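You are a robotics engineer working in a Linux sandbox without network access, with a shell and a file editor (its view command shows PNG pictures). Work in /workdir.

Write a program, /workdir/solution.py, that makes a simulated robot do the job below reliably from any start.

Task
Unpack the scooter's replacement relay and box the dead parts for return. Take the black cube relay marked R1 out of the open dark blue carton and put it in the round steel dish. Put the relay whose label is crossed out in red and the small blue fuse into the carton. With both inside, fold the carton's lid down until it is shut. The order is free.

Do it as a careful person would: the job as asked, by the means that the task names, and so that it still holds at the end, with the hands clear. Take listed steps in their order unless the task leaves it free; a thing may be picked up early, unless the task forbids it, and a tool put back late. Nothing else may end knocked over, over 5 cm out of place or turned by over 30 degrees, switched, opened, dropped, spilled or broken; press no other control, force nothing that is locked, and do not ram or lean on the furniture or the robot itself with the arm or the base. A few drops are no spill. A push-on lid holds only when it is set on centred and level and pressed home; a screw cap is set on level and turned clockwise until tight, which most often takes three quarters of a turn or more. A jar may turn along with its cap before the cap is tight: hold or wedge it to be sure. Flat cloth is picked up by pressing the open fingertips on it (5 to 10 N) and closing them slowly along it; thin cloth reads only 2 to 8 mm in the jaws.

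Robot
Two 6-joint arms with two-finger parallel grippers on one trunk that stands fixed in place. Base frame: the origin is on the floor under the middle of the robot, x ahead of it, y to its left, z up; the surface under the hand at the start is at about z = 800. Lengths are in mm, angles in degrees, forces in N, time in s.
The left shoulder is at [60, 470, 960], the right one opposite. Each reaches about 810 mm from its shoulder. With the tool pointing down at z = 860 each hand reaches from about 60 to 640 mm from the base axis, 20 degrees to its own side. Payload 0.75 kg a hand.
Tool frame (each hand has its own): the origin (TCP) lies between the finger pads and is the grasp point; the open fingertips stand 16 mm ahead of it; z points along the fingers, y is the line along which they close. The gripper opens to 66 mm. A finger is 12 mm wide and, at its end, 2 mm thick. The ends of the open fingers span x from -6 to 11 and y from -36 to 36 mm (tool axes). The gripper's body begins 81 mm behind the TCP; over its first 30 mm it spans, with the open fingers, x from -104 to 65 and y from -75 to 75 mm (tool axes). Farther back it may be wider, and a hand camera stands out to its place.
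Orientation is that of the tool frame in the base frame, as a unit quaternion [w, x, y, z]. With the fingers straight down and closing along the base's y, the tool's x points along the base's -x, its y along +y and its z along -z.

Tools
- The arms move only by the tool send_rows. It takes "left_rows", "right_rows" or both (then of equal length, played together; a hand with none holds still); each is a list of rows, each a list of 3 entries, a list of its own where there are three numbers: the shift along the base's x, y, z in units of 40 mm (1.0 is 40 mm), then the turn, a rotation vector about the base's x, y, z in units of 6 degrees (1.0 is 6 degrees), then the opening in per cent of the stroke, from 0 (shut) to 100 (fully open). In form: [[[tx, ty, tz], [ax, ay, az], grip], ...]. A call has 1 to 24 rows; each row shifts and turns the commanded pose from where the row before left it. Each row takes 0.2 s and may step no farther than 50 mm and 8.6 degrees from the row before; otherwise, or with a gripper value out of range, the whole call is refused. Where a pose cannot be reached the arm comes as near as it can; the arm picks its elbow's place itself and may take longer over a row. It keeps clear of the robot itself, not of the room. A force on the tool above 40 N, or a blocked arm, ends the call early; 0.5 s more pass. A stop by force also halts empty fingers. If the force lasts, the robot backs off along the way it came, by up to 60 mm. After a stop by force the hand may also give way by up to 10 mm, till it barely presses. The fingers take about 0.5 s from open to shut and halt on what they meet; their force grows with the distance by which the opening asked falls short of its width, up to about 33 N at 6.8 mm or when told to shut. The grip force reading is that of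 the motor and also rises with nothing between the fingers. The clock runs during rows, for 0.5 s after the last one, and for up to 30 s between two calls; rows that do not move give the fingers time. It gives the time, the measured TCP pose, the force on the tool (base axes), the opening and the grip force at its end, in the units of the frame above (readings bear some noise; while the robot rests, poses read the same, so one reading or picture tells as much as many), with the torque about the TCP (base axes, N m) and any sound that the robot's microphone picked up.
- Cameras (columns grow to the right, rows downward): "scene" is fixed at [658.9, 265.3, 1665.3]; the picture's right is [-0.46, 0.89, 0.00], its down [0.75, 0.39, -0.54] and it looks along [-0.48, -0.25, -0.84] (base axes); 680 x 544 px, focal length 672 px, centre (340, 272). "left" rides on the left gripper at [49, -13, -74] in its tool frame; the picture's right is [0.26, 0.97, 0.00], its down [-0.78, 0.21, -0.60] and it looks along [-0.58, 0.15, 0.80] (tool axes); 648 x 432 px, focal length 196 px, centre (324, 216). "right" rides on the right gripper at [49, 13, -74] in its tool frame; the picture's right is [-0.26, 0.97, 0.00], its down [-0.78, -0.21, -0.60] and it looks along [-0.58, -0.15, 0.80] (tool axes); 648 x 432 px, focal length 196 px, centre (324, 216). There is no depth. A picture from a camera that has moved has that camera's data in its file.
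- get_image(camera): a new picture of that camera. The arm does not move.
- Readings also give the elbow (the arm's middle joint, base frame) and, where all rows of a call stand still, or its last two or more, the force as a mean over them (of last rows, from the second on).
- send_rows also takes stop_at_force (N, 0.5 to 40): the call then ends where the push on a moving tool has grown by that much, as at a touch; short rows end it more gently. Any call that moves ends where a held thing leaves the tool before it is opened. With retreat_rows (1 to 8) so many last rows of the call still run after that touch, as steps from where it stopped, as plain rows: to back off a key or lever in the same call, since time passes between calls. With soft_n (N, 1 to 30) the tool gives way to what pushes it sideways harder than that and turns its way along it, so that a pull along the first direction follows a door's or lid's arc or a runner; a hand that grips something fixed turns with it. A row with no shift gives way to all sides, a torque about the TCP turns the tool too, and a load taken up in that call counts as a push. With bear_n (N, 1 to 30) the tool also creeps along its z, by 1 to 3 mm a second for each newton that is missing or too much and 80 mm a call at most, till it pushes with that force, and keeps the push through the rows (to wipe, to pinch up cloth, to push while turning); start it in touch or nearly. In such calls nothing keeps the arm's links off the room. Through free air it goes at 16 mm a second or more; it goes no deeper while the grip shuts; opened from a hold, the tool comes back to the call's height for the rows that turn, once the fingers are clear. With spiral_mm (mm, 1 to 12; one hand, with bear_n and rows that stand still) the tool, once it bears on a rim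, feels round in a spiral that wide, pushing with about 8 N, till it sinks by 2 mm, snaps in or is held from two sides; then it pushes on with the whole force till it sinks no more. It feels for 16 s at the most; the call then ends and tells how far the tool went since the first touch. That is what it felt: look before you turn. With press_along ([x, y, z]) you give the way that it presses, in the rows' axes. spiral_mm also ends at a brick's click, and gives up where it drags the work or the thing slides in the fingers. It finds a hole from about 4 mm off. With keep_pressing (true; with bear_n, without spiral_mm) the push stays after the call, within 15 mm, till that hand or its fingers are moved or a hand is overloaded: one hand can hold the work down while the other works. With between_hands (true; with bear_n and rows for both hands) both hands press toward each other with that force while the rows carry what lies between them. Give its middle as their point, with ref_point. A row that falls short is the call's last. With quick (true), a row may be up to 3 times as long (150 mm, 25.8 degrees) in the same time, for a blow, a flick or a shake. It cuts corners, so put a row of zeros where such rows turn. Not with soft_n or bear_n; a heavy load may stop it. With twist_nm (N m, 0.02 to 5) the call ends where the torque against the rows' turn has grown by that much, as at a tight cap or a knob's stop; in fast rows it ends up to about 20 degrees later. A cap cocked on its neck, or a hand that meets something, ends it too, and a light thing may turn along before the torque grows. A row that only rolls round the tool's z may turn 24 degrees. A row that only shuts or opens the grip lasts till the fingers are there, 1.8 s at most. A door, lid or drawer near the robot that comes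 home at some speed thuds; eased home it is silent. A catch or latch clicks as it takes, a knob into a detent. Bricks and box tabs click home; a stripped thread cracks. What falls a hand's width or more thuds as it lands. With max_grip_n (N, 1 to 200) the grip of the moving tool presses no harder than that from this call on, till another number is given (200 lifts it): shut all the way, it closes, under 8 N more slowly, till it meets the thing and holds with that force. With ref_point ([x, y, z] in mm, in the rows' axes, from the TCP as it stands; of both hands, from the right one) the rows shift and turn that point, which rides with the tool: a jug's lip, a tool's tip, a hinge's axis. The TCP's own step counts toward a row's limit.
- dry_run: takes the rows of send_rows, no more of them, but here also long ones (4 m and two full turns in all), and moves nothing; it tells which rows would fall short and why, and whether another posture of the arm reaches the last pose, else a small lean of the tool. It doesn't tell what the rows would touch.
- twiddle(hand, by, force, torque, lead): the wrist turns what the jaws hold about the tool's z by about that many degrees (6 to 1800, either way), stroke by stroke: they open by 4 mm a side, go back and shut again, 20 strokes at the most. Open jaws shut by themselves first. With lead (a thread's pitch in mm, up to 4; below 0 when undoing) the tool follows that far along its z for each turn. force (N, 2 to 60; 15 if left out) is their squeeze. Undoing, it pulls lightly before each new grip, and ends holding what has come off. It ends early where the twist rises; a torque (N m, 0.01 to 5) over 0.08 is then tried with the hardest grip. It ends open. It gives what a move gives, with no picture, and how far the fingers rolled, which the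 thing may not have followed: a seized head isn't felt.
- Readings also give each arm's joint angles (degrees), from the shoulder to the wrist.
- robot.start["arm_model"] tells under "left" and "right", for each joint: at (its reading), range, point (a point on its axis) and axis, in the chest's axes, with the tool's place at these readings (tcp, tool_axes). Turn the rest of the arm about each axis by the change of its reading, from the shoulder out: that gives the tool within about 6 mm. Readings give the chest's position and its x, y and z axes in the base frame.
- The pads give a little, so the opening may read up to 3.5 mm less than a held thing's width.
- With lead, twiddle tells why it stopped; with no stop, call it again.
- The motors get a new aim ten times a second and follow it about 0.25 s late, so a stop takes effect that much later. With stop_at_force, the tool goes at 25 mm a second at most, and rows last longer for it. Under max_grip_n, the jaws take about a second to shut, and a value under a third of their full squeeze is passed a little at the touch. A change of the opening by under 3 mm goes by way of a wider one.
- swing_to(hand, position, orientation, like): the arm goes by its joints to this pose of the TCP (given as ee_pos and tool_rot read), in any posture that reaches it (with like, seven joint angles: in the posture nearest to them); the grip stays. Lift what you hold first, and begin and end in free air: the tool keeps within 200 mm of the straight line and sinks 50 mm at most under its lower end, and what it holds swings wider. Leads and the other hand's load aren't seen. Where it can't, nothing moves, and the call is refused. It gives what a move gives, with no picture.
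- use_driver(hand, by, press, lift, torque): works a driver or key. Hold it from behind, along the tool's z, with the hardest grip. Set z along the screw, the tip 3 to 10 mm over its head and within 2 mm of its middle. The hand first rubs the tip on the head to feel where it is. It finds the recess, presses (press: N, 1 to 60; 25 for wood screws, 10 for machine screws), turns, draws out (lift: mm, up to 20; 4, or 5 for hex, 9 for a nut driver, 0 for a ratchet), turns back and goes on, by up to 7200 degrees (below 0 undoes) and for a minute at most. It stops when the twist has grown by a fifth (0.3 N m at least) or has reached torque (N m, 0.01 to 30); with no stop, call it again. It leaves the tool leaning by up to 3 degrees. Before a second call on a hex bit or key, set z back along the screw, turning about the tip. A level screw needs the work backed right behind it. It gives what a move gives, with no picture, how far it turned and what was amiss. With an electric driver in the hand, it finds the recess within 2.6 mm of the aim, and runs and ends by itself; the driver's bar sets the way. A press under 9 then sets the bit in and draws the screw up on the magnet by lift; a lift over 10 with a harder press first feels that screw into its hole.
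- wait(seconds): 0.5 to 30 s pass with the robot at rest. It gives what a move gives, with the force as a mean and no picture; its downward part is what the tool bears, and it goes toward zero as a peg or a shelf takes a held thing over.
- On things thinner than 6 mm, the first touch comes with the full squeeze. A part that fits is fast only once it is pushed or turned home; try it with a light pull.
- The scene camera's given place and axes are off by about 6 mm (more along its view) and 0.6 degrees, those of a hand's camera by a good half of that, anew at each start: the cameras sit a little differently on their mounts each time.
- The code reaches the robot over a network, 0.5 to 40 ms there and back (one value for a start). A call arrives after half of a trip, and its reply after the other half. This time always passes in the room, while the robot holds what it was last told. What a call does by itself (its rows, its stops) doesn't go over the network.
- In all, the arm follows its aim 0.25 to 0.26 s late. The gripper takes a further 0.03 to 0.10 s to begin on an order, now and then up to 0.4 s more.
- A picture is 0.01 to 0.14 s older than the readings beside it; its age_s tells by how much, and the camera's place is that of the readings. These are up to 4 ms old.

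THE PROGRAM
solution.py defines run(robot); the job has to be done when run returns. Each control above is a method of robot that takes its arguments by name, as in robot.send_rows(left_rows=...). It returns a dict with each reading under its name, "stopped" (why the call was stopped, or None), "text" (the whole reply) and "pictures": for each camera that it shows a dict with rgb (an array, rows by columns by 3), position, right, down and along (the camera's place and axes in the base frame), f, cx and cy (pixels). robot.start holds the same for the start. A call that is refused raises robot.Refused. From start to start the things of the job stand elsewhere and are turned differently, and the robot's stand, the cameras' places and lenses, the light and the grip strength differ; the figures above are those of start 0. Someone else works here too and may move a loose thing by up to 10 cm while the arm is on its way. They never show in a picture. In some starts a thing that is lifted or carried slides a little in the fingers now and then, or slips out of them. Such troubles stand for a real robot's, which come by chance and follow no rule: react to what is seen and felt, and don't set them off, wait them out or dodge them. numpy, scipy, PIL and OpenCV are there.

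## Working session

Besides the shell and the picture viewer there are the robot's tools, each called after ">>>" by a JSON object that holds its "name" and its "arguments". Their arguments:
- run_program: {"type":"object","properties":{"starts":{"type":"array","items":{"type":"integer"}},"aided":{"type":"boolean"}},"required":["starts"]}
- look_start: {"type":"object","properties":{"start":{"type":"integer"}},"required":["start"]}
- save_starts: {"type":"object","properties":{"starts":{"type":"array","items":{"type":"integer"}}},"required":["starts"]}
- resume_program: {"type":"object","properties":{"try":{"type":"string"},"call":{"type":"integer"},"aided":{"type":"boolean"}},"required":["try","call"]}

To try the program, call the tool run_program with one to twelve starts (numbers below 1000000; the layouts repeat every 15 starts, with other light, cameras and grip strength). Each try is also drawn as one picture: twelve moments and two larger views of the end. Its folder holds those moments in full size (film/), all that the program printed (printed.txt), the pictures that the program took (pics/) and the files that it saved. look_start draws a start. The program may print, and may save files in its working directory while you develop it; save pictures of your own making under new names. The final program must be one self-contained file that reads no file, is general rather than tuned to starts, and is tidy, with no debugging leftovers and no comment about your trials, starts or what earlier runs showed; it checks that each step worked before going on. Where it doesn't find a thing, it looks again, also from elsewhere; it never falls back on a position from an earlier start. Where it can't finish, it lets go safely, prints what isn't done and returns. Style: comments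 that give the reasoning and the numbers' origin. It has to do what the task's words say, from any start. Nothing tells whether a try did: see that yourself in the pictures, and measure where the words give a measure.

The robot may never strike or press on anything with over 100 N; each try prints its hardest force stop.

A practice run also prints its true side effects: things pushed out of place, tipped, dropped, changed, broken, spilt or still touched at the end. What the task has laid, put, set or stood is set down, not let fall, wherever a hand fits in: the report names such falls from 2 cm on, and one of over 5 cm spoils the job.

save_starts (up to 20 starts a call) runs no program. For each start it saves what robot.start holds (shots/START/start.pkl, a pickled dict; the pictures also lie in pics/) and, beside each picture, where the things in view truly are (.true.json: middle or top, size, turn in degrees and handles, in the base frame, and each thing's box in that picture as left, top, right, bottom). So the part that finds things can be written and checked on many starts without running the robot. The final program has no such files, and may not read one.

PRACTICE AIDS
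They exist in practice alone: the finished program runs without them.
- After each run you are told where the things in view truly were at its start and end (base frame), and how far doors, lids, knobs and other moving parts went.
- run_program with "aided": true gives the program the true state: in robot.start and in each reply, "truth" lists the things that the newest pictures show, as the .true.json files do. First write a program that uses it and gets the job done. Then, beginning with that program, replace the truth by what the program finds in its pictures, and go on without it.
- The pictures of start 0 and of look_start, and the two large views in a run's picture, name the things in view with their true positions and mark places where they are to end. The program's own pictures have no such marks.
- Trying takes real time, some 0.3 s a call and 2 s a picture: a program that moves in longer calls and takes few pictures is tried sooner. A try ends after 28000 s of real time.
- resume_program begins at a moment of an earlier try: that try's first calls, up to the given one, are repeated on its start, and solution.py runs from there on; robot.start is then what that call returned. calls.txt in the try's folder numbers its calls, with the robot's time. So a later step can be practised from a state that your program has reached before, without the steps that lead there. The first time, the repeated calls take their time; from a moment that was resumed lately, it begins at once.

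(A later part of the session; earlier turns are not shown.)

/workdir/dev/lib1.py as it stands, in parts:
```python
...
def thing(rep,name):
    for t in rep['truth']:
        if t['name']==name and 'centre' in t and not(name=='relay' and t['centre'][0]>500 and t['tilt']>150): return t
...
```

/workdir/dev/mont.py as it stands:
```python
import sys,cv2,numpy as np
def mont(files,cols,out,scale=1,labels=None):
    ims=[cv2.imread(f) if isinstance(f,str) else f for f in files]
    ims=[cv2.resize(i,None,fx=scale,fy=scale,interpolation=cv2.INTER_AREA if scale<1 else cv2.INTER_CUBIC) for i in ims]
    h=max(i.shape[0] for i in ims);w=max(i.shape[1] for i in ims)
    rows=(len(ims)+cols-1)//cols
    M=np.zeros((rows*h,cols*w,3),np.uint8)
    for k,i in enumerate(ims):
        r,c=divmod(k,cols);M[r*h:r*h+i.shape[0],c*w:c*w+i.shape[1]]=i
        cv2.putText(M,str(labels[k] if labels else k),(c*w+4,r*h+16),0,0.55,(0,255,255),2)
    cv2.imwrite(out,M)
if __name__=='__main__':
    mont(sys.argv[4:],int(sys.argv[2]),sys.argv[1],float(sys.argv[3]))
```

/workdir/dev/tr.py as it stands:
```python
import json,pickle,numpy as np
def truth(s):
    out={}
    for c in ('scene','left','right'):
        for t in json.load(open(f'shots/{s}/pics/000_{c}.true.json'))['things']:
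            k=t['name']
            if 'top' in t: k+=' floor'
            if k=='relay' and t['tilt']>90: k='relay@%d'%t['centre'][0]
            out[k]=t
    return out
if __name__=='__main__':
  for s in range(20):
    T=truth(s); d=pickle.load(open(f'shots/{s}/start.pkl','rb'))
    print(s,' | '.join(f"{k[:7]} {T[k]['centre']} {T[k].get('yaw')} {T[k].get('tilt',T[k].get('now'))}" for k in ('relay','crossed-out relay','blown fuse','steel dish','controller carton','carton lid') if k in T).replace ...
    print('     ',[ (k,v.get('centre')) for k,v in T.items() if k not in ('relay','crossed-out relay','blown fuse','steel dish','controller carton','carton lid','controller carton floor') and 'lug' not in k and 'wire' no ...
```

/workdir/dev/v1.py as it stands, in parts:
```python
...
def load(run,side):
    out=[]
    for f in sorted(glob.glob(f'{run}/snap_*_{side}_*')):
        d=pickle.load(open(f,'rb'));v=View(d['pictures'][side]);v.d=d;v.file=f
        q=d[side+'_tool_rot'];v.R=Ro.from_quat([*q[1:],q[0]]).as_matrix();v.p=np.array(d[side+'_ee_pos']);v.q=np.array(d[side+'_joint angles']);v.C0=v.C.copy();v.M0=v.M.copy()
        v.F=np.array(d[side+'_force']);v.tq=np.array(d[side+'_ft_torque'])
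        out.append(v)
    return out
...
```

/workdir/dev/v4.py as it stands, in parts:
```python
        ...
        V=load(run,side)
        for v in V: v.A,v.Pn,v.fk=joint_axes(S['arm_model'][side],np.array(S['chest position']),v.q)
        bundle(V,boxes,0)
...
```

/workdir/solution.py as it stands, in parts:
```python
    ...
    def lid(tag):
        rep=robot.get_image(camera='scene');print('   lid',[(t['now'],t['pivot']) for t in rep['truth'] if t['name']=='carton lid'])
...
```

View /workdir/dev/m1.png

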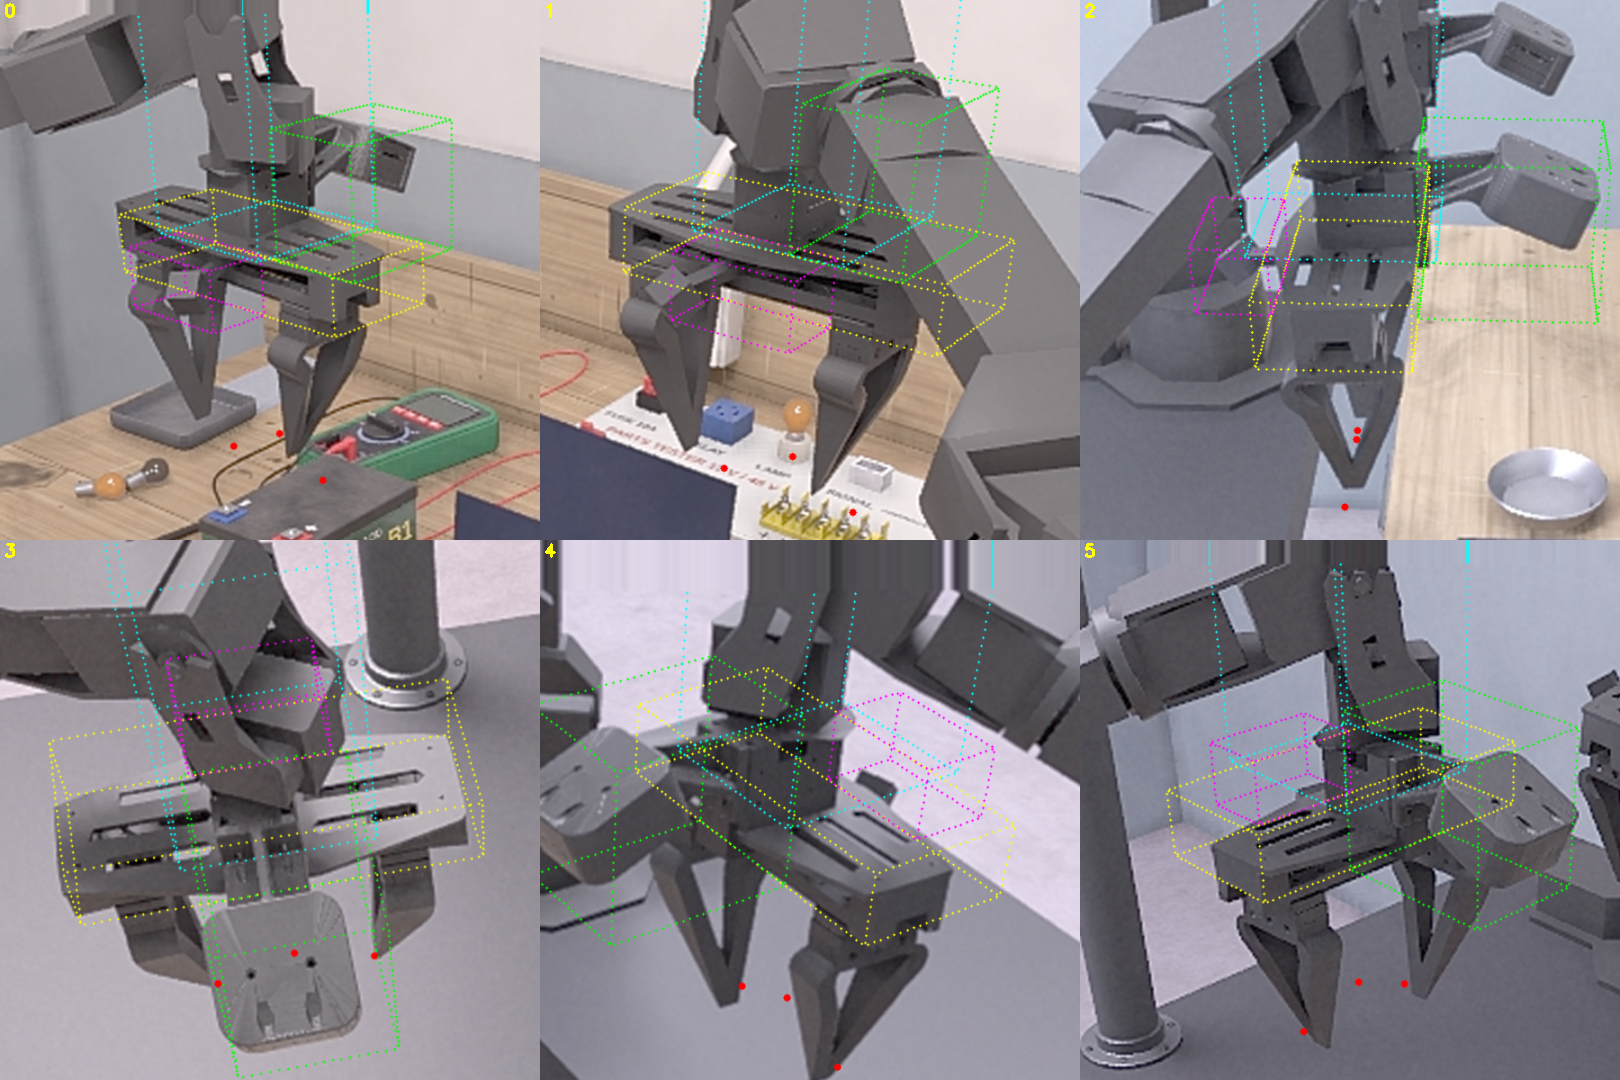

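```bash
mkdir -p /workdir/src; cd /workdir/src; cat > a_head.py <<'E'
"""Unpack relay R1 into the steel dish, box the crossed-out relay and the fuse, shut the carton.

The arms' readings are several degrees off, so each arm first calibrates itself by looking at the
carton and at its own fingers.  Everything is then found in pictures, looked at again just before
the hand gets there, and set down by touch.  Lengths are in mm, angles in degrees, forces in N.
"""
import functools
import itertools
from collections import namedtuple

import cv2
import numpy as np
from scipy.ndimage import map_coordinates
from scipy.optimize import least_squares
from scipy.spatial.transform import Rotation

TABLE = 800.0                        # height of the bench top
AREA = ((200, 640), (-440, 480))     # the part of the bench that the hands can work on (x, y)

# Sizes of the things of the job.
CARTON_HALF = (75.0, 95.0, 36.5)     # 150 deep, 190 wide, 73 high; the hinge is on the far side
CARTON_WALL, CARTON_FLOOR, LID_HEIGHT, LID_LENGTH = 3.0, 4.0, 74.0, 150.0
DISH_RADIUS, DISH_HEIGHT, DISH_FLOOR = 51.0, 23.0, 3.0
RELAY_HALF = np.array([14.25, 15.25, 14.0])   # the black body ...
RELAY_PINS = 11.0                             # ... and the pins that it stands on
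FUSE_SIZE = (19.0, 12.0, 5.0)                 # the blue body, lying flat, without its blades

NEW_RELAY, DEAD_RELAY, FUSE = "relay R1", "crossed-out relay", "blue fuse"
UP = np.array([0.0, 0.0, 1.0])


# ---------------------------------------------------------------------------------- geometry

def rot(vector):
    """Rotation matrix of a rotation vector in degrees."""
    return cv2.Rodrigues(np.radians(np.asarray(vector, float)))[0]


def rotvec(matrix):
    return np.degrees(Rotation.from_matrix(matrix).as_rotvec())


def unit(v):
    return v / np.maximum(np.linalg.norm(v, axis=-1, keepdims=True), 1e-9)


def wrap(angle, period=360.0):
    return (angle + period / 2) % period - period / 2


def ramp(value, zero, one):
    """A soft threshold: 0 at `zero`, 1 at `one`."""
    return np.clip((value - zero) / (one - zero), 0.0, 1.0)


def grid(*axes):
    """All combinations of the axes' values, one to a row."""
    return np.stack(np.meshgrid(*axes, indexing="ij"), -1).reshape(-1, len(axes)).astype(float)


def span(half, step):
    return np.arange(-half, half + step / 2, step)


def lay_out(points, poses):
    """The points (n, 3) turned about z and shifted for each pose (x, y, yaw): (poses, n, 3)."""
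    c, s = np.cos(np.radians(poses[:, 2:3])), np.sin(np.radians(poses[:, 2:3]))
    x, y, z = points.T
    return np.stack([poses[:, 0:1] + c * x - s * y, poses[:, 1:2] + s * x + c * y, z + 0 * c], -1)


@functools.lru_cache(None)
def box_edges(half, step):
    """Points along the edges of a box round the origin, and the edges' directions there."""
    points, directions = [], []
    for k in range(3):
        n = int(2 * half[k] / step)
        for a, b in itertools.product((-1, 1), repeat=2):
            edge = np.c_[(np.arange(n) + 0.5) / max(n, 1) * 2 - 1, np.full(n, a), np.full(n, b)]
            points.append(np.roll(edge, k, axis=1) * half)
            directions.append(np.tile(np.eye(3)[k], (n, 1)))
    return np.concatenate(points), np.concatenate(directions)


class Box(namedtuple("Box", "middle axes half")):
    @classmethod
    def between(cls, low, high):
        low, high = np.array(low, float), np.array(high, float)
        return cls((low + high) / 2, np.eye(3), tuple((high - low) / 2))

    def distance(self, points):
        out = np.abs((points - self.middle) @ self.axes) - self.half
        return np.linalg.norm(np.maximum(out, 0), axis=-1) + np.minimum(out.max(-1), 0)

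    def hit_by(self, origin, rays):
        start, way = (origin - self.middle) @ self.axes, rays @ self.axes + 1e-12
        a, b = (-start - self.half) / way, (-start + self.half) / way
        return np.maximum(a, b).min(-1) > np.maximum(np.minimum(a, b).max(-1), 0)

    def edges(self, step):
        points, directions = box_edges(self.half, step)
        return self.middle + points @ self.axes.T, directions @ self.axes.T


class Carton(namedtuple("Carton", "x y yaw lid")):
    """The carton's place; its own x points to the hinge, and `lid` is 0 when shut."""

    def at(self, x, y, z):
        return np.array([self.x, self.y, TABLE]) + rot(self.yaw * UP) @ (x, y, z)

    def local(self, point):
        return (np.asarray(point) - self.at(0, 0, 0)) @ rot(self.yaw * UP)

    def holds(self, point):
        return bool(np.all(np.abs(self.local(point)[:2]) < CARTON_HALF[:2]))

    def lid_box(self):
        axes = rot(self.yaw * UP) @ rot([0, self.lid, 0])
        hinge = self.at(CARTON_HALF[0], 0, LID_HEIGHT)
        return Box(hinge - axes[:, 0] * LID_LENGTH / 2, axes, (LID_LENGTH / 2, CARTON_HALF[1], 1.0))

    def outside(self):
        """The carton as a picture shows it: one block and the lid."""
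        return [Box(self.at(0, 0, CARTON_HALF[2]), rot(self.yaw * UP), CARTON_HALF), self.lid_box()]

    def walls(self):
        (a, b, h), t, axes = CARTON_HALF, CARTON_WALL / 2, rot(self.yaw * UP)
        return ([Box(self.at(s * (a - t), 0, h), axes, (t, b, h)) for s in (-1, 1)]
                + [Box(self.at(0, s * (b - t), h), axes, (a, t, h)) for s in (-1, 1)]
                + [self.lid_box()])

    def edges(self, step=6):
        return [np.concatenate(part) for part in zip(*(box.edges(step) for box in self.outside()))]


class Thing(namedtuple("Thing", "name foot yaw posture score")):
    """A relay or the fuse: `foot` is the point of its support under the middle of its body."""

    @property
    def height(self):
        return FUSE_SIZE[2] if self.name == FUSE else relay_height(self.posture)

    def box(self):
        # 22 mm covers the body and, on any side, most of the pins or blades.
        half = 17.0 if self.posture == "upright" else 13.0 if self.name == FUSE else 22.0
        return Box(self.foot + UP * self.height / 2, rot(self.yaw * UP), (half, half, self.height / 2))


E
cat > b_vision.py <<'E'
# ---------------------------------------------------------------------------------- pictures

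class View:
    """A picture with its camera.  Colours are taken relative to the bench's wood, which is in
    every picture; that takes out the camera's brightness and colour cast."""

    def __init__(self, picture):
        self.given_place = np.array(picture["position"], float)
        self.given_axes = Rotation.from_matrix(
            np.c_[picture["right"], picture["down"], picture["along"]]).as_matrix()
        self.place, self.axes = self.given_place, self.given_axes
        self.f = picture["f"]
        self.centre = np.array([picture["cx"], picture["cy"]]) - 0.5
        # The 6 grey levels keep the grain of dark parts out of the colour ratios.
        log = np.log(cv2.GaussianBlur(np.asarray(picture["rgb"], np.float32), (0, 0), 0.6) + 6)
        r, g, b = log.transpose(2, 0, 1)
        brown = (r - b > 0.12) & (r - g > 0.02) & (r - g < 0.45) & (g - b > 0.04) & (g > np.log(70))
        log -= np.median(log[brown], 0) if brown.sum() > 500 else np.log([200, 170, 145])
        # light: 0 on wood, under -1 on the carton and the fingers.
        # blue: 0 on wood, 0.4 on grey or black, 0.6 to 1 on the carton, over 1 on the fuse.
        self.light, self.blue = log.mean(2), log[..., 2] - log[..., 0]
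        self.rgb = np.exp(log)
        self.wood = ramp(np.abs(self.blue), 0.28, 0.18) * ramp(self.light, -1.2, -0.9)
        self.card = ramp(self.blue, 0.52, 0.68) * ramp(self.light, -0.4, -0.7)

    def correct(self, error):
        """Apply a fixed camera's error: a turn and a shift."""
        self.axes, self.place = rot(error[:3]) @ self.given_axes, self.given_place + error[3:]

    def project(self, points):
        q = (points - self.place) @ self.axes
        return q[..., :2] / np.maximum(q[..., 2:], 1e-3) * self.f + self.centre

    def rays(self, pixels):
        flat = (pixels - self.centre) / self.f
        return np.concatenate([flat, np.ones_like(flat[..., :1])], -1) @ self.axes.T

    def on_level(self, pixels, z):
        """Where the pixels' rays meet the level plane at height z."""
        rays = self.rays(pixels)
        return self.place + rays * (z - self.place[2]) / np.minimum(rays[..., 2:], -1e-3)

    def shows(self, pixels, margin=2):
        return np.all((pixels > margin) & (pixels < 2 * self.centre - margin), -1)

    def grain(self, point):
        """The size of a pixel at that point, in mm."""
        return max((point - self.place) @ self.axes[:, 2], 30.0) / self.f

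    def normals(self, points, directions):
        """The points' pixels, and there the unit vectors across the lines through them."""
        pixels = self.project(points)
        along = unit(self.project(points + directions) - pixels)
        return pixels, np.c_[along[:, 1], -along[:, 0]]

    def find_edges(self, pixels, normals, inside, reach):
        """Search up to `reach` pixels along each normal for the step from a dark thing, where the
        map `inside` is 1, out to something bright.  Gives which were found, and where."""
        steps = span(reach + 4, 0.5)
        line = pixels[:, None] + normals[:, None] * steps[:, None]
        light, inner = sample(self.light, line), sample(inside, line)
        outer = ramp(light, -1.0, -0.7) * ramp(sample(self.blue, line), 0.6, 0.4)
        # The two sides are judged 3 and 4 px from the step, beyond the blur; the slope over 2 px.
        slope = np.exp(light[:, 10:-6]) - np.exp(light[:, 6:-10])
        steps = steps[8:-8]
        score = (np.minimum(inner[:, :-16], inner[:, 2:-14]) * np.minimum(outer[:, 16:], outer[:, 14:-2])
                 * slope * np.exp(-0.5 * (steps / reach) ** 2))
        rows, best = np.arange(len(pixels)), score[:, 1:-1].argmax(1) + 1
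        a, b, c = (slope[rows, best + k] for k in (-1, 0, 1))
        peak = steps[best] + 0.5 * np.clip(0.5 * (a - c) / np.minimum(a - 2 * b + c, -1e-6), -1, 1)
        return score[rows, best] > 0.08, pixels + normals * peak[:, None]


class HandView(View):
    """A hand camera's picture, with the arm's readings at that moment."""

    def __init__(self, picture, reading):
        super().__init__(picture)
        self.reading = reading
        self.correct(np.zeros(12))

    def correct(self, error):
        """Apply an arm's error: six joint offsets, then the camera's turn and shift on the hand."""
        r = self.reading
        self.tcp, self.tool = r.corrected(error)
        self.axes = self.tool @ rot(error[6:9]) @ r.tool.T @ self.given_axes
        self.place = self.tcp + self.tool @ (r.tool.T @ (self.given_place - r.tcp) + error[9:])

    def finger_edges(self):
        points, directions = finger_outline(round(self.reading.width))
        return self.tcp + points @ self.tool.T, directions @ self.tool.T


def sample(image, pixels):
    """The image's values at the pixels, 0 outside it."""
    if image.ndim == 3:
        return np.stack([sample(image[..., k], pixels) for k in range(image.shape[2])], -1)
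    return map_coordinates(image, [pixels[..., 1], pixels[..., 0]], order=1)


@functools.lru_cache(None)
def finger_outline(width):
    """Points on the edges of the fingers that the hand's camera sees against the bench, and their
    directions (tool frame): the back edge, the tip and the outer front edge.  The corners were
    triangulated from hand pictures at several openings."""
    points, directions = [], []
    for a, b, n in (((-25.5, 6.7, -50), (-1.6, 0.1, 16.5), 16), ((-1.6, 0.1, 16.5), (7.9, 0.1, 16.5), 5),
                    ((7.9, 3.2, 16.5), (19.7, 26.6, -40), 16)):
        line = np.linspace(a, b, n + 2)[1:-1] + (0, width / 2, 0)
        for side in (1, -1):
            points.append(line * (1, side, 1))
            directions.append(np.tile(unit(np.subtract(b, a)) * (side, 1, side), (n, 1)))
    return np.concatenate(points), np.concatenate(directions)


# ---------------------------------------------------------------------------------- the carton

def carton_outline(view, carton):
    """Which of the carton's edge points lie on its outline in this view; their pixels and the
    outward normals there."""
    pixels, normals = view.normals(*carton.edges())
    ahead, behind = (np.any([box.hit_by(view.place, view.rays(pixels + side * normals))
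                             for box in carton.outside()], 0) for side in (0.3, -0.3))
    index = np.flatnonzero((ahead != behind) & view.shows(pixels, 5))
    return index, pixels[index], np.where(ahead[:, None], -normals, normals)[index]


def match_carton(view, carton, reach):
    """Pairs the carton's outline with edges in the picture: indices, normals and found pixels."""
    index, pixels, normals = carton_outline(view, carton)
    found, targets = view.find_edges(pixels, normals, view.card, reach)
    return index[found], normals[found], targets[found]


def match_fingers(view, reach):
    pixels, normals = view.normals(*view.finger_edges())
    found, targets = view.find_edges(pixels, normals, (view.light < -0.8) * (1 - view.card), reach)
    return np.flatnonzero(found), normals[found], targets[found]


def edge_errors(view, points, match):
    index, normals, targets = match
    return ((view.project(points[index]) - targets) * normals).sum(1)


def carton_support(view, carton):
    """How many outline points speak for this place of the carton, and how many against it: wood
    inside the outline or card outside it.  Hidden ones count for neither."""
    _, pixels, normals = carton_outline(view, carton)
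    inner, outer = pixels - 4 * normals, pixels + 4 * normals
    against = (sample(view.wood, inner) > 0.5) | (sample(view.card, outer) > 0.8)
    support = (sample(view.card, inner) > 0.5) & (sample(view.light, outer) > -0.8) & ~against
    return int(support.sum()), int(against.sum())


def carton_fits(views, carton, least=25):
    counts = np.array([carton_support(view, carton) for view in views])
    return counts[:, 0].sum() >= least and bool(np.all(counts[:, 1] <= 4 + 0.25 * counts[:, 0]))


def guess_carton(views, lid):
    """Search the bench for the place at which the carton's edges all fall on dark blue."""
    points = Carton(0, 0, 0, lid).edges(18)[0]
    points[:, :2] *= 0.95   # a little inside the outline, so that a coarse step still scores
    maps = [cv2.GaussianBlur(view.card - view.wood, (0, 0), 2) for view in views]

    def best(poses):
        laid = lay_out(points, poses)
        return poses[sum(sample(m, view.project(laid)).sum(1) for m, view in zip(maps, views)).argmax()]

    pose = best(grid(np.arange(240, 580, 12), span(300, 12), span(45, 15)))
    return Carton(*best(pose + grid(span(16, 4), span(16, 4), span(12, 3))), lid)


def fit_carton(views, carton, reaches=(16, 8, 4, 3)):
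    """Refine the carton's place and lid angle in views whose cameras are known."""
    start = np.array(carton)
    for reach in reaches:
        matches = [match_carton(view, carton, reach) for view in views]

        def errors(x):
            points = Carton(*x).edges()[0]
            return np.concatenate([edge_errors(view, points, m) for view, m in zip(views, matches)]
                                  + [(x - start) / (10, 10, 4, 4)])

        carton = Carton(*least_squares(errors, carton, loss="cauchy", f_scale=max(reach / 6, 0.7)).x)
    return carton


def calibrate(scene, views, carton):
    """Fit the carton's place, the scene camera's error and one arm's error to the outlines of the
    carton and the fingers.  Gives the three, and leaves the views corrected."""
    # How far each may be off: the carton's guess; the scene camera (0.6 degrees, 6 mm); the joints
    # (the wrist's most); the hand camera (a good half of the scene camera's).
    spread = np.r_[30, 30, 8, 10, [0.6] * 3, [6] * 3, 1, 1, 1.5, 3, 3, 4, [0.35] * 3, [4] * 3]
    x = start = np.r_[carton, np.zeros(18)]

    def apply(x):
        scene.correct(x[4:10])
        for view in views:
            view.correct(x[10:])
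        return Carton(*x[:4])

    for reach in (36, 28, 16, 8, 4, 3):   # 6 degrees of error are some 30 px
        carton = apply(x)
        outlines = [match_carton(view, carton, reach) for view in [scene] + views]
        fingers = [match_fingers(view, min(reach, 16)) for view in views]

        def errors(x):
            points = apply(x).edges()[0]
            return np.concatenate(
                [edge_errors(view, points, m) for view, m in zip([scene] + views, outlines)]
                + [edge_errors(view, view.finger_edges()[0], m) for view, m in zip(views, fingers)])

        def weighed(x):
            # Stray edges count for little (Cauchy's loss), the bounds above in full.
            e, scale = errors(x), max(reach / 6, 0.7)
            return np.r_[np.sign(e) * scale * np.sqrt(np.log1p((e / scale) ** 2)), 2 * (x - start) / spread]

        x = least_squares(weighed, x, x_scale=spread, max_nfev=12).x
    return apply(x), x[4:10], x[10:]


# ---------------------------------------------------------------------------------- the dish

def find_dish(view):
    """The foot of the steel dish's middle, or None: a grey disc of the rim's size with wood round
    it.  Part of it may be hidden or outside the picture, but none of it may be wood."""
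    steel = ramp(np.abs(view.blue - 0.4), 0.26, 0.16) * ramp(view.light, -1.3, -0.9)
    turn = np.radians(np.arange(0, 360, 10))
    ring = lambda r: np.c_[r * np.cos(turn), r * np.sin(turn), np.full(len(turn), TABLE + DISH_HEIGHT)]

    def best(places, slack):
        look = lambda image, r: sample(image, view.project(ring(r) + places[:, None] * (1, 1, 0)))
        rim = look(steel, DISH_RADIUS - slack) * look(view.wood, DISH_RADIUS + slack) * look(steel, 38)
        score = rim.mean(1) - look(view.wood, DISH_RADIUS - slack).mean(1) - 2 * look(view.wood, 25).mean(1)
        return places[score.argmax()], score.max()

    place, score = best(grid(*(np.arange(*ends, 6) for ends in AREA), [TABLE]), 7)
    place, _ = best(place + grid(span(9, 1.5), span(9, 1.5), [0]), 2.5)
    return (place, score) if score > 0.33 else None


# ---------------------------------------------------------------------------------- the fuse

def find_fuse(view, floor_at):
    """Bright blue patches of the fuse's size that lie alone, the best first.  The blue wire is too
    long, and the blue parts of the tester and the battery don't lie on wood or card."""
    strength = (view.rgb[..., 2] - view.rgb[..., 0]) * ramp(view.blue, 0.65, 0.85)
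    count, labels, stats, middles = cv2.connectedComponentsWithStats((strength > 0.42).astype(np.uint8))
    found = []
    for k in np.flatnonzero(stats[1:, cv2.CC_STAT_AREA] >= 12) + 1:
        floor = floor_at(view.on_level(middles[k], TABLE))
        rows, columns = np.nonzero(labels == k)
        # Half of the patch's full strength marks its true border, however blurred it is.
        core = strength[rows, columns] > 0.5 * np.percentile(strength[rows, columns], 90)
        pixels = np.c_[columns, rows][core].astype(float)
        points = view.on_level(pixels, floor + FUSE_SIZE[2] / 2)
        middle = points.mean(0)
        if not (view.shows(pixels).all() and in_area(middle)):
            continue
        spread, axes = np.linalg.eigh(np.cov(points[:, :2].T))
        short, long = np.sqrt(12 * np.maximum(spread, 1e-6))   # a strip of length l has variance l^2 / 12
        turn = np.radians(np.arange(0, 360, 15))
        around = view.project(middle + 24 * np.c_[np.cos(turn), np.sin(turn), 0 * turn])
        alone = sample(view.wood if floor == TABLE else view.light < -0.5, around).mean()
        # Seen aslant, its sides add up to 4 mm to the top's outline.
        misfit = np.hypot((long - FUSE_SIZE[0] - 1.5) / 6, (short - FUSE_SIZE[1] - 1.5) / 5.5)
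        score = np.exp(-misfit ** 2) * ramp(alone, 0.15, 0.5)
        if score > 0.35:
            yaw = np.degrees(np.arctan2(axes[1, 0], axes[0, 0]))   # its x runs along the short side
            found.append(Thing(FUSE, np.r_[middle[:2], floor], yaw, "flat", score))
    return sorted(found, key=lambda thing: -thing.score)


def in_area(point):
    return all(low < value < high for value, (low, high) in zip(point, AREA))


# ---------------------------------------------------------------------------------- the relays

@functools.lru_cache(None)
def label(name, face):
    """The print on a relay's top or side, at 4 px a mm round the face's middle, as two channels:
    white ink and red ink.  The boxes (left, top, right, bottom in mm) were measured in pictures."""
    ink = np.zeros((176, 176, 2), np.float32)
    pixel = lambda *mm: tuple(int(round(88 + 4 * v)) for v in mm)

    def write(text, box, weight):
        sheet = np.zeros((100, 400), np.uint8)
        cv2.putText(sheet, text, (20, 75), cv2.FONT_HERSHEY_SIMPLEX, 2, 255, weight)
        x, y, w, h = cv2.boundingRect(sheet)
        left, top, right, bottom = pixel(*box)
        ink[top:bottom, left:right, 0] = cv2.resize(
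            sheet[y:y + h, x:x + w], (right - left, bottom - top), interpolation=cv2.INTER_AREA) / 255

    def cross(top, bottom, weight):
        for side in (-1, 1):
            cv2.line(ink, pixel(10.2 * side, top), pixel(-10.2 * side, bottom), (0.15, 0.9), weight)

    number = "R1" if name == NEW_RELAY else "R3"
    if face == "top":
        write("RELAY", (-10.3, -11.6, 10.3, -7.1), 9)
        write("12V 40A", (-10.3, -4.4, 10.3, -0.6), 6)
        write(number, (-5.2, 7.1, 5.2, 13.1), 10)
        cv2.rectangle(ink, pixel(-9.4, 1.7), pixel(-2.0, 5.3), (0.8, 0), 2)
        cv2.polylines(ink, [np.array([pixel(0, 5.3), pixel(3, 5.3), pixel(8, 1.3)])], False, (0.8, 0), 2)
        if name == DEAD_RELAY:
            cross(-12.5, 6.0, 10)
    else:   # reads upright when the pins point up
        write(number, (-8.2, -7.4, 8.2, 3.1), 10)
        write("12V 40A", (-9.8, 6.9, 9.8, 10.4), 5)
        if name == DEAD_RELAY:
            cross(4.2, 10.6, 8)
    return ink


def blurred_label(name, face, blur):
    return cv2.GaussianBlur(label(name, face), (0, 0), 4 * blur)


# The body's attitude for each way of resting; a lying relay's pins point along its own -x.
POSTURES = {"upright": np.eye(3), "lying": rot([0, 90, 0]), "inverted": rot([180, 0, 0])}


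def relay_height(posture):
    """Height of the body's upper face over the support."""
    return {"upright": 2 * RELAY_HALF[2] + RELAY_PINS, "lying": RELAY_HALF[:2].sum(),
            "inverted": 2 * RELAY_HALF[2]}[posture]


def relay_faces(posture, floor):
    """The printed faces of a relay at the origin: kind, middle, and the print's right and down."""
    turn = POSTURES[posture]
    middle = UP * (floor + relay_height(posture) - RELAY_HALF[2])
    faces = [("side", middle + turn @ (normal * RELAY_HALF), turn @ np.cross(normal, UP), turn @ UP)
             for normal in np.array([[1.0, 0, 0], [0, 1, 0], [-1, 0, 0], [0, -1, 0]])]
    if posture == "upright":   # on a lying relay the top's print may be turned any of four ways
        faces.append(("top", middle + UP * RELAY_HALF[2], np.array([1.0, 0, 0]), np.array([0, -1.0, 0])))
    return faces


def ink_of(view, blur):
    """The picture as white ink and red ink; grey has 0.85 of the wood's ratio of red to green."""
    red, green = view.rgb[..., 0] / 0.85, view.rgb[..., 1]
    return cv2.GaussianBlur(np.dstack([green, red - green]), (0, 0), max(blur, 0.3))


def fit_relay(view, name, posture, pose, floor):
    """Move a relay's pose (x, y, yaw) till its labels agree best with the picture.  The score is
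    their correlation, each face weighted by the area that it shows."""
    grain = view.grain(np.r_[pose[:2], floor + 30])
    spots = grid(span(12.8, 1.6), span(12.8, 1.6))
    for step, blur in ((2.0, 1.4), (1.0, 1.0), (0.4, 0.6)):
        ink = ink_of(view, blur / grain)
        poses = pose + grid(span(2 * step, step), span(2 * step, step), span(6 * step, 3 * step))
        total, areas = 0.0, 0.0
        for face, middle, right, down in relay_faces(posture, floor):
            here, outside = lay_out(np.array([middle, middle + np.cross(down, right)]), pose[None])[0]
            area = (outside - here) @ unit(view.place - here)
            if area < 0.25:
                continue
            points = middle + spots[:, :1] * right + spots[:, 1:] * down
            seen = sample(ink, view.project(lay_out(points, poses)))
            drawn = sample(blurred_label(name, face, np.hypot(blur, 0.9 * grain)), 87.5 + 4 * spots)
            seen, drawn = seen - seen.mean(1, keepdims=True), drawn - drawn.mean(0)
            # The added 0.02 of contrast keeps mere grain from correlating.
            size = np.sqrt(((seen ** 2).sum((1, 2)) + len(spots) * 0.02 ** 2) * (drawn ** 2).sum())
            total, areas = total + area ** 2 * (seen * drawn).sum((1, 2)) / size, areas + area ** 2
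        score = total / max(areas, 0.3) + np.zeros(len(poses))
        pose = poses[score.argmax()]
    return Thing(name, np.r_[pose[:2], floor], pose[2], posture, score.max())


def find_relay(view, name, floor_at, area=AREA):
    """Relays with this one's label, the best first.  The picture is laid flat at the height of a
    relay's upper face and searched for that face's print at every turn."""
    xs, ys = (np.arange(*ends, 1.5) for ends in area)
    spots = grid(span(15, 1.5), span(15, 1.5))
    disc = (np.hypot(*spots.T) < 14.3).astype(np.float32).reshape(21, 21)
    grain = view.grain(np.r_[np.clip(view.place[:2], *np.transpose(area)), TABLE + 35])
    ink = ink_of(view, 1.2 / grain)
    sweep = lambda image, kernel: cv2.filter2D(image, -1, kernel, borderType=cv2.BORDER_REPLICATE)
    found = []
    for posture in ("upright", "lying"):
        face, middle, right, down = max(relay_faces(posture, TABLE + 2), key=lambda f: f[1][2])
        pixels = view.project(grid(xs, ys, middle[2:])).reshape(len(xs), len(ys), 2)
        flat = sample(ink, pixels)
        spread = (sweep(flat ** 2, disc) - sweep(flat, disc) ** 2 / disc.sum()).sum(2)
        spread = np.sqrt(np.maximum(spread, 0) + disc.sum() * 0.03 ** 2)
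        print_ = blurred_label(name, face, np.hypot(1.2, 0.9 * grain))
        yaws, scores = np.arange(0, 360, 15), []
        for yaw in yaws:
            axes = rot(yaw * UP) @ np.c_[right, down]
            drawn = sample(print_, 87.5 + 4 * spots @ axes[:2]).reshape(21, 21, 2)
            drawn = (drawn - drawn[disc > 0].mean(0)) * disc[..., None]
            scores.append(sum(sweep(flat[..., k], drawn[..., k]) for k in (0, 1)) / np.linalg.norm(drawn))
        # A label has no wood in it.
        bare = ramp(sweep(sample(view.wood, pixels), disc) / disc.sum(), 0.55, 0.3)
        score, turn = np.max(scores, 0) / spread * bare * view.shows(pixels), np.argmax(scores, 0)
        for _ in range(4):
            i, j = np.unravel_index(score.argmax(), score.shape)
            if score[i, j] < 0.45:
                break
            place = np.array([xs[i], ys[j], TABLE])
            found.append(fit_relay(view, name, posture, np.r_[place[:2], yaws[turn[i, j]]], floor_at(place)))
            score[max(i - 6, 0):i + 7, max(j - 6, 0):j + 7] = 0
    return sorted(found, key=lambda thing: -thing.score)


E
cat > c_arm.py <<'E'
# ---------------------------------------------------------------------------------- the arms

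class Reading:
    """What a reply tells about one arm."""

    def __init__(self, reply, side, model):
        w, x, y, z = reply[side + "_tool_rot"]
        self.tcp = np.array(reply[side + "_ee_pos"], float)
        self.tool = Rotation.from_quat([x, y, z, w]).as_matrix()
        self.width = float(reply[side + "_gripper_width"])
        self.lift = float(reply[side + "_force"][2])
        # Each joint's axis, and how far a degree about it moves the tool (joint 2 is a dummy).
        turn, shift, axes, points = np.eye(3), np.array(reply["chest position"], float), [], []
        for j in (0, 1, 3, 4, 5, 6):
            axes.append(turn @ model["axis"][j])
            points.append(turn @ model["point"][j] + shift)
            step = rot(axes[-1] * (reply[side + "_joint angles"][j] - model["at"][j]))
            turn, shift = step @ turn, step @ (shift - points[-1]) + points[-1]
        self.joint_axes = np.array(axes)
        self.joint_levers = np.radians(np.cross(axes, self.tcp - np.array(points)))
        self.shoulder = points[1]

    def corrected(self, error):
        """The tool's true place and attitude, given the joints' offsets."""
        return self.tcp + error[:6] @ self.joint_levers, rot(error[:6] @ self.joint_axes) @ self.tool


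E
cd ..; cat > dev/build.sh <<'E'
#!/bin/bash
cd /workdir; cat src/*.py > core.py
E
chmod +x dev/build.sh; dev/build.sh; cat > dev/t_shots.py <<'E'
import sys,time;sys.path.insert(0,'/workdir');sys.path.insert(0,'/workdir/dev')
from core import *
import pickle
from tr import truth
np.set_printoptions(precision=1,suppress=True,linewidth=200)
def one(s):
    d=pickle.load(open(f'shots/{s}/start.pkl','rb'));T=truth(s)
    sc=View(d['pictures']['scene']);H=[HandView(d['pictures'][k],Reading(d,k,d['arm_model'][k])) for k in('left','right')]
    t=time.time();c=guess_carton([sc]+H,95);g=np.array(c)
    c,se,er=calibrate(sc,H[:1],c);tc=T['controller carton']['centre']
    o=f"{s:2} guess{g[:3]-[*tc[:2],0]} cal{np.array(c)-[*tc[:2],0,95]} {[carton_support(v,c) for v in (sc,H[0])]}"
    off=np.array(c[:2])-tc[:2]
    fl=lambda p:TABLE+4*c.holds(p)
    def show(L,n): return ' '.join(f"[{'*' if np.linalg.norm(x.foot[:2]-off-T[n]['centre'][:2])<15 else ''}{x.posture[0]}{x.score:.2f}]" for x in L[:3])
    for v in (sc,H[0]):
        di=find_dish(v);o+=f"\n      dish {(np.linalg.norm(di[0][:2]-off-T['steel dish']['centre'][:2]).round(0),di[1].round(2)) if di else None} fuse {show(find_fuse(v,fl),'blown fuse')} R3 {show(find_relay(v,DEAD_RELAY,fl),'crossed-out relay')} R1 {show(find_relay(v,NEW_RELAY,fl),'relay')}"
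    return o.replace('np.float64','')+f' {time.time()-t:.0f}s'
if __name__=='__main__':
    from multiprocessing import Pool
    for o in Pool(2).imap(one,range(int(sys.argv[1]),int(sys.argv[2]))): print(o)
E
OMP_NUM_THREADS=1 python3 dev/t_shots.py 0 16
```

```text
 0 guess[8. 2. 0.] cal[0.4 5.3 1.  0.7] [(47, 1), (123, 0)]
      dish ((2.0), np.float32(0.97)) fuse [*f0.73] R3 [l0.46] R1 [*u0.82] [*l0.61] [*l0.59]
      dish ((5.0), np.float32(1.0)) fuse [*f0.79] R3 [l0.63] [l0.56] [l0.50] R1 [*u0.87] [l0.76] [l0.71] 7s
 1 guess[8. 4. 0.] cal[ 0.6  0.1 -0.2  1.2] [(76, 2), (108, 0)]
      dish ((2.0), np.float32(0.97)) fuse [*f0.52] R3 [l0.65] [l0.62] [l0.51] R1 [*u0.80] [*l0.63] [l0.60]
      dish ((3.0), np.float32(0.94)) fuse [*f0.76] R3 [l0.64] [l0.56] [l0.41] R1 [*u0.90] [*l0.76] [l0.74] 7s
 2 guess[ 4. -8.  0.] cal[-0.5  7.5  0.5  2. ] [(49, 5), (110, 0)]
      dish ((4.0), np.float32(1.0)) fuse [*f0.77] R3 [l0.42] [u0.41] R1 [*u0.79] [*l0.56] [*l0.54]
      dish ((1.0), np.float32(0.99)) fuse [*f0.85] R3 [l0.61] [l0.57] [l0.53] R1 [*u0.92] [*l0.76] [l0.74] 7s
 3 guess[ 0. -4.  0.] cal[-2.5  2.4  0.4  1.9] [(60, 3), (123, 2)]
      dish ((1.0), np.float32(0.86)) fuse [*f0.80] R3 [l0.63] [l0.57] [l0.50] R1 [*u0.79] [l0.64] [*l0.62]
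      dish ((2.0), np.float32(1.0)) fuse [*f0.80] R3 [l0.66] [l0.56] [u0.48] R1 [*u0.90] [l0.79] [*l0.77] 8s
 4 guess[  8. -20.   3.] cal[-1.8  2.4  0.1  0.3] [(49, 2), (113, 0)]
      dish ((2.0), np.float32(1.0)) fuse [*f0.81] R3 [l0.42] R1 [*u0.63] [*l0.55] [*l0.44]
      dish ((0.0), np.float32(1.0)) fuse [*f0.85] R3 [l0.71] [l0.55] [l0.51] R1 [*u0.91] [l0.73] [*l0.73] 7s
 5 guess[-2. 16.  3.] cal[-6.8  2.7  0.4  0.6] [(49, 2), (162, 0)]
      dish ((3.0), np.float32(1.0)) fuse [*f0.79] R3 [l0.44] [l0.44] [l0.43] R1 [*l0.53] [l0.48] [l0.41]
      dish ((3.0), np.float32(0.95)) fuse [*f0.77] R3 [l0.60] [l0.60] [l0.45] R1 [*u0.87] [l0.74] [l0.73] 7s
 6 guess[ 44.  60. -54.] cal[ 44.9  34.4 -46.3  -1.6] [(40, 111), (35, 77)]
      dish ((39.0), np.float32(0.73)) fuse [f0.90] R3 [l0.90] [l0.33] [u0.32] R1 [u0.83] [l0.80] [l0.42]
      dish ((91.0), np.float32(0.92)) fuse [f0.97] R3 [l0.63] [l0.63] [l0.55] R1 [l0.76] [l0.76] [u0.74] 7s
 7 guess[12. -2. -3.] cal[ 3.4  0.6 -0.6  0.4] [(164, 0), (111, 0)]
      dish ((3.0), np.float32(0.73)) fuse [*f0.81] R3 [l0.67] [l0.64] [l0.47] R1 [*u0.88] [l0.86] [l0.78]
      dish ((3.0), np.float32(1.0)) fuse [*f0.85] R3 [l0.63] [l0.46] [u0.46] R1 [*u0.88] [*l0.78] [l0.76] 7s
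 8 guess[-6. 10. -3.] cal[-5.7  8.3  0.6  1.9] [(63, 15), (156, 0)]
      dish ((3.0), np.float32(0.99)) fuse [*f0.47] R3 [l0.65] [l0.53] [l0.38] R1 [*u0.91] [l0.64] [*l0.63]
      dish ((3.0), np.float32(1.0)) fuse [*f0.75] R3 [l0.60] [l0.52] [l0.52] R1 [*u0.90] [*l0.78] [l0.77] 6s
 9 guess[ -8. -16.  -3.] cal[-9.7  3.4 -0.   3.4] [(57, 6), (117, 6)]
      dish ((1.0), np.float32(0.9)) fuse [*f0.85] R3 [l0.64] [l0.53] [l0.43] R1 [*u0.83] [l0.73] [l0.69]
      dish ((5.0), np.float32(1.0)) fuse [*f0.87] R3 [l0.62] [l0.54] [l0.53] R1 [*u0.91] [l0.75] [*l0.71] 7s
10 guess[16. -2.  0.] cal[3.8 1.1 0.  0.1] [(68, 2), (121, 0)]
      dish ((1.0), np.float32(0.58)) fuse [*f0.92] R3 [l0.65] [l0.59] [l0.24] R1 [l0.86] [l0.76] [*u0.74]
      dish ((3.0), np.float32(1.0)) fuse [*f0.71] R3 [l0.60] [l0.59] [l0.55] R1 [*u0.90] [*l0.78] [*l0.73] 7s
11 guess[ 6. 10. -6.] cal[ 3.7  3.6 -0.6  0.5] [(122, 0), (152, 0)]
      dish ((2.0), np.float32(0.93)) fuse [*f0.86] R3 [l0.67] [l0.46] [l0.44] R1 [l0.89] [*u0.87] [*l0.58]
      dish ((0.0), np.float32(0.76)) fuse [*f0.77] R3 [l0.70] [l0.52] [l0.51] R1 [*u0.86] [l0.79] [l0.72] 7s
12 guess[ 8. 16.  0.] cal[0.3 0.5 0.5 0.2] [(58, 2), (114, 0)]
      dish ((1.0), np.float32(0.67)) fuse [*f0.85] [f0.54] [f0.47] R3 [l0.51] [l0.34] [u0.21] R1 [l0.74] [l0.74] [*u0.69]
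      dish ((4.0), np.float32(1.0)) fuse [*f0.61] R3 [l0.63] [l0.59] [l0.39] R1 [*u0.92] [*l0.77] [l0.77] 7s
13 guess[ 6. -8. -3.] cal[-1.3  8.6  0.2  2.2] [(57, 0), (155, 0)]
      dish ((1.0), np.float32(0.85)) fuse [*f0.63] R3 [l0.65] [l0.60] [l0.51] R1 [l0.76] [*l0.73] [l0.69]
      dish ((2.0), np.float32(1.0)) fuse [*f0.79] R3 [l0.68] [l0.54] [u0.48] R1 [*u0.89] [*l0.75] [*l0.69] 6s
14 guess[10.  8.  0.] cal[-0.8  3.9 -0.2  0.1] [(54, 4), (147, 0)]
      dish ((2.0), np.float32(0.96)) fuse [*f0.80] R3 [l0.50] [l0.42] [l0.42] R1 [*u0.80] [l0.53] [*l0.51]
      dish ((2.0), np.float32(1.0)) fuse [*f0.81] R3 [l0.70] [l0.70] [l0.53] R1 [l0.77] [*l0.76] [*l0.69] 6s
15 guess[-4. 26.  0.] cal[-4.6  2.4 -0.   0.9] [(49, 3), (126, 2)]
      dish ((1.0), np.float32(0.7)) fuse [*f0.81] R3 [l0.48] [l0.29] R1 [*u0.81] [*l0.59] [l0.58]
      dish ((1.0), np.float32(1.0)) fuse [*f0.77] R3 [l0.69] [l0.64] [l0.57] R1 [*u0.89] [*l0.73] [*l0.60] 6s
```

```bash
cd /workdir; ls src dev; cat > dev/t1.py <<'E'
import sys;sys.path.insert(0,'/workdir');sys.path.insert(0,'/workdir/dev')
from core import *
import pickle
from tr import truth
from mont import mont
np.set_printoptions(precision=2,suppress=True,linewidth=200)
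ims=[]
for s,k in ((6,'scene'),(6,'left'),(1,'scene')):
    d=pickle.load(open(f'shots/{s}/start.pkl','rb'));v=View(d['pictures'][k])
    ims.append((np.dstack([v.card,v.wood,0*v.wood])*255).astype(np.uint8))
mont(ims,3,'dev/m1.png',.8)
for s in (1,3,10,11):
    d=pickle.load(open(f'shots/{s}/start.pkl','rb'));T=truth(s)
    sc=View(d['pictures']['scene']);H=[HandView(d['pictures'][k],Reading(d,k,d['arm_model'][k])) for k in('left','right')]
    c,se,er=calibrate(sc,H[:1],guess_carton([sc]+H,95));fl=lambda p:TABLE+4*c.holds(p)
    for v in (sc,H[0]):
        t=T['crossed-out relay'];u=v.project(np.array([*t['centre'][:2],839])+grid(span(10,2),span(10,2),[0]))
        print(s,'wood on label',sample(v.wood,u).mean().round(2),'red',np.percentile(sample(np.log(v.rgb[...,0]/v.rgb[...,1]),u),[10,50,90]),'wood red',np.percentile(np.log(v.rgb[...,0]/v.rgb[...,1])[v.wood>.9],[2,50,98]),[(x.foot[:2].round().tolist(),x.posture[0],round(x.score,2)) for x in find_relay(v,NEW_RELAY,fl)[:3]])
E
python3 dev/t1.py | sed 's/np.float64//g'
```

```text
dev:
__pycache__
build.sh
camerr.py
lib0.py
lib1.py
m1.png
m2.png
mont.py
t_shots.py
tr.py
v0.py
v1.py
v2.py
v3.py
v4.py
v5.py

src:
a_head.py
b_vision.py
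c_arm.py
1 wood on label 0.48 red [-0.1  -0.01  0.14] wood red [-0.04 -0.    0.04] [([340.0, 0.0], 'u', (0.8)), ([341.0, 2.0], 'l', (0.63)), ([349.0, 314.0], 'l', (0.6))]
1 wood on label 0.87 red [-0.01  0.19  0.31] wood red [-0.04 -0.    0.03] [([341.0, -0.0], 'u', (0.9)), ([330.0, 1.0], 'l', (0.76)), ([362.0, 309.0], 'l', (0.74))]
3 wood on label 0.54 red [-0.06  0.08  0.36] wood red [-0.03  0.    0.04] [([338.0, 2.0], 'u', (0.79)), ([276.0, 300.0], 'l', (0.64)), ([339.0, 6.0], 'l', (0.62))]
3 wood on label 0.84 red [0.07 0.28 0.46] wood red [-0.03  0.    0.04] [([338.0, 2.0], 'u', (0.9)), ([288.0, 296.0], 'l', (0.79)), ([328.0, 2.0], 'l', (0.77))]
10 wood on label 0.6 red [-0.05  0.1   0.41] wood red [-0.03  0.    0.05] [([541.0, 152.0], 'l', (0.86)), ([475.0, 396.0], 'l', (0.76)), ([344.0, 52.0], 'u', (0.74))]
10 wood on label 0.25 red [-0.14 -0.12  0.15] wood red [-0.03  0.    0.04] [([343.0, 50.0], 'u', (0.9)), ([352.0, 50.0], 'l', (0.78)), ([332.0, 52.0], 'l', (0.73))]
11 wood on label 0.62 red [-0.06  0.14  0.34] wood red [-0.05 -0.    0.06] [([394.0, 36.0], 'l', (0.89)), ([394.0, 55.0], 'u', (0.87)), ([398.0, 66.0], 'l', (0.58))]
11 wood on label 0.86 red [-0.02  0.19  0.31] wood red [-0.09 -0.    0.04] [([394.0, 54.0], 'u', (0.86)), ([561.0, 176.0], 'l', (0.79)), ([331.0, 77.0], 'l', (0.72))]
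```

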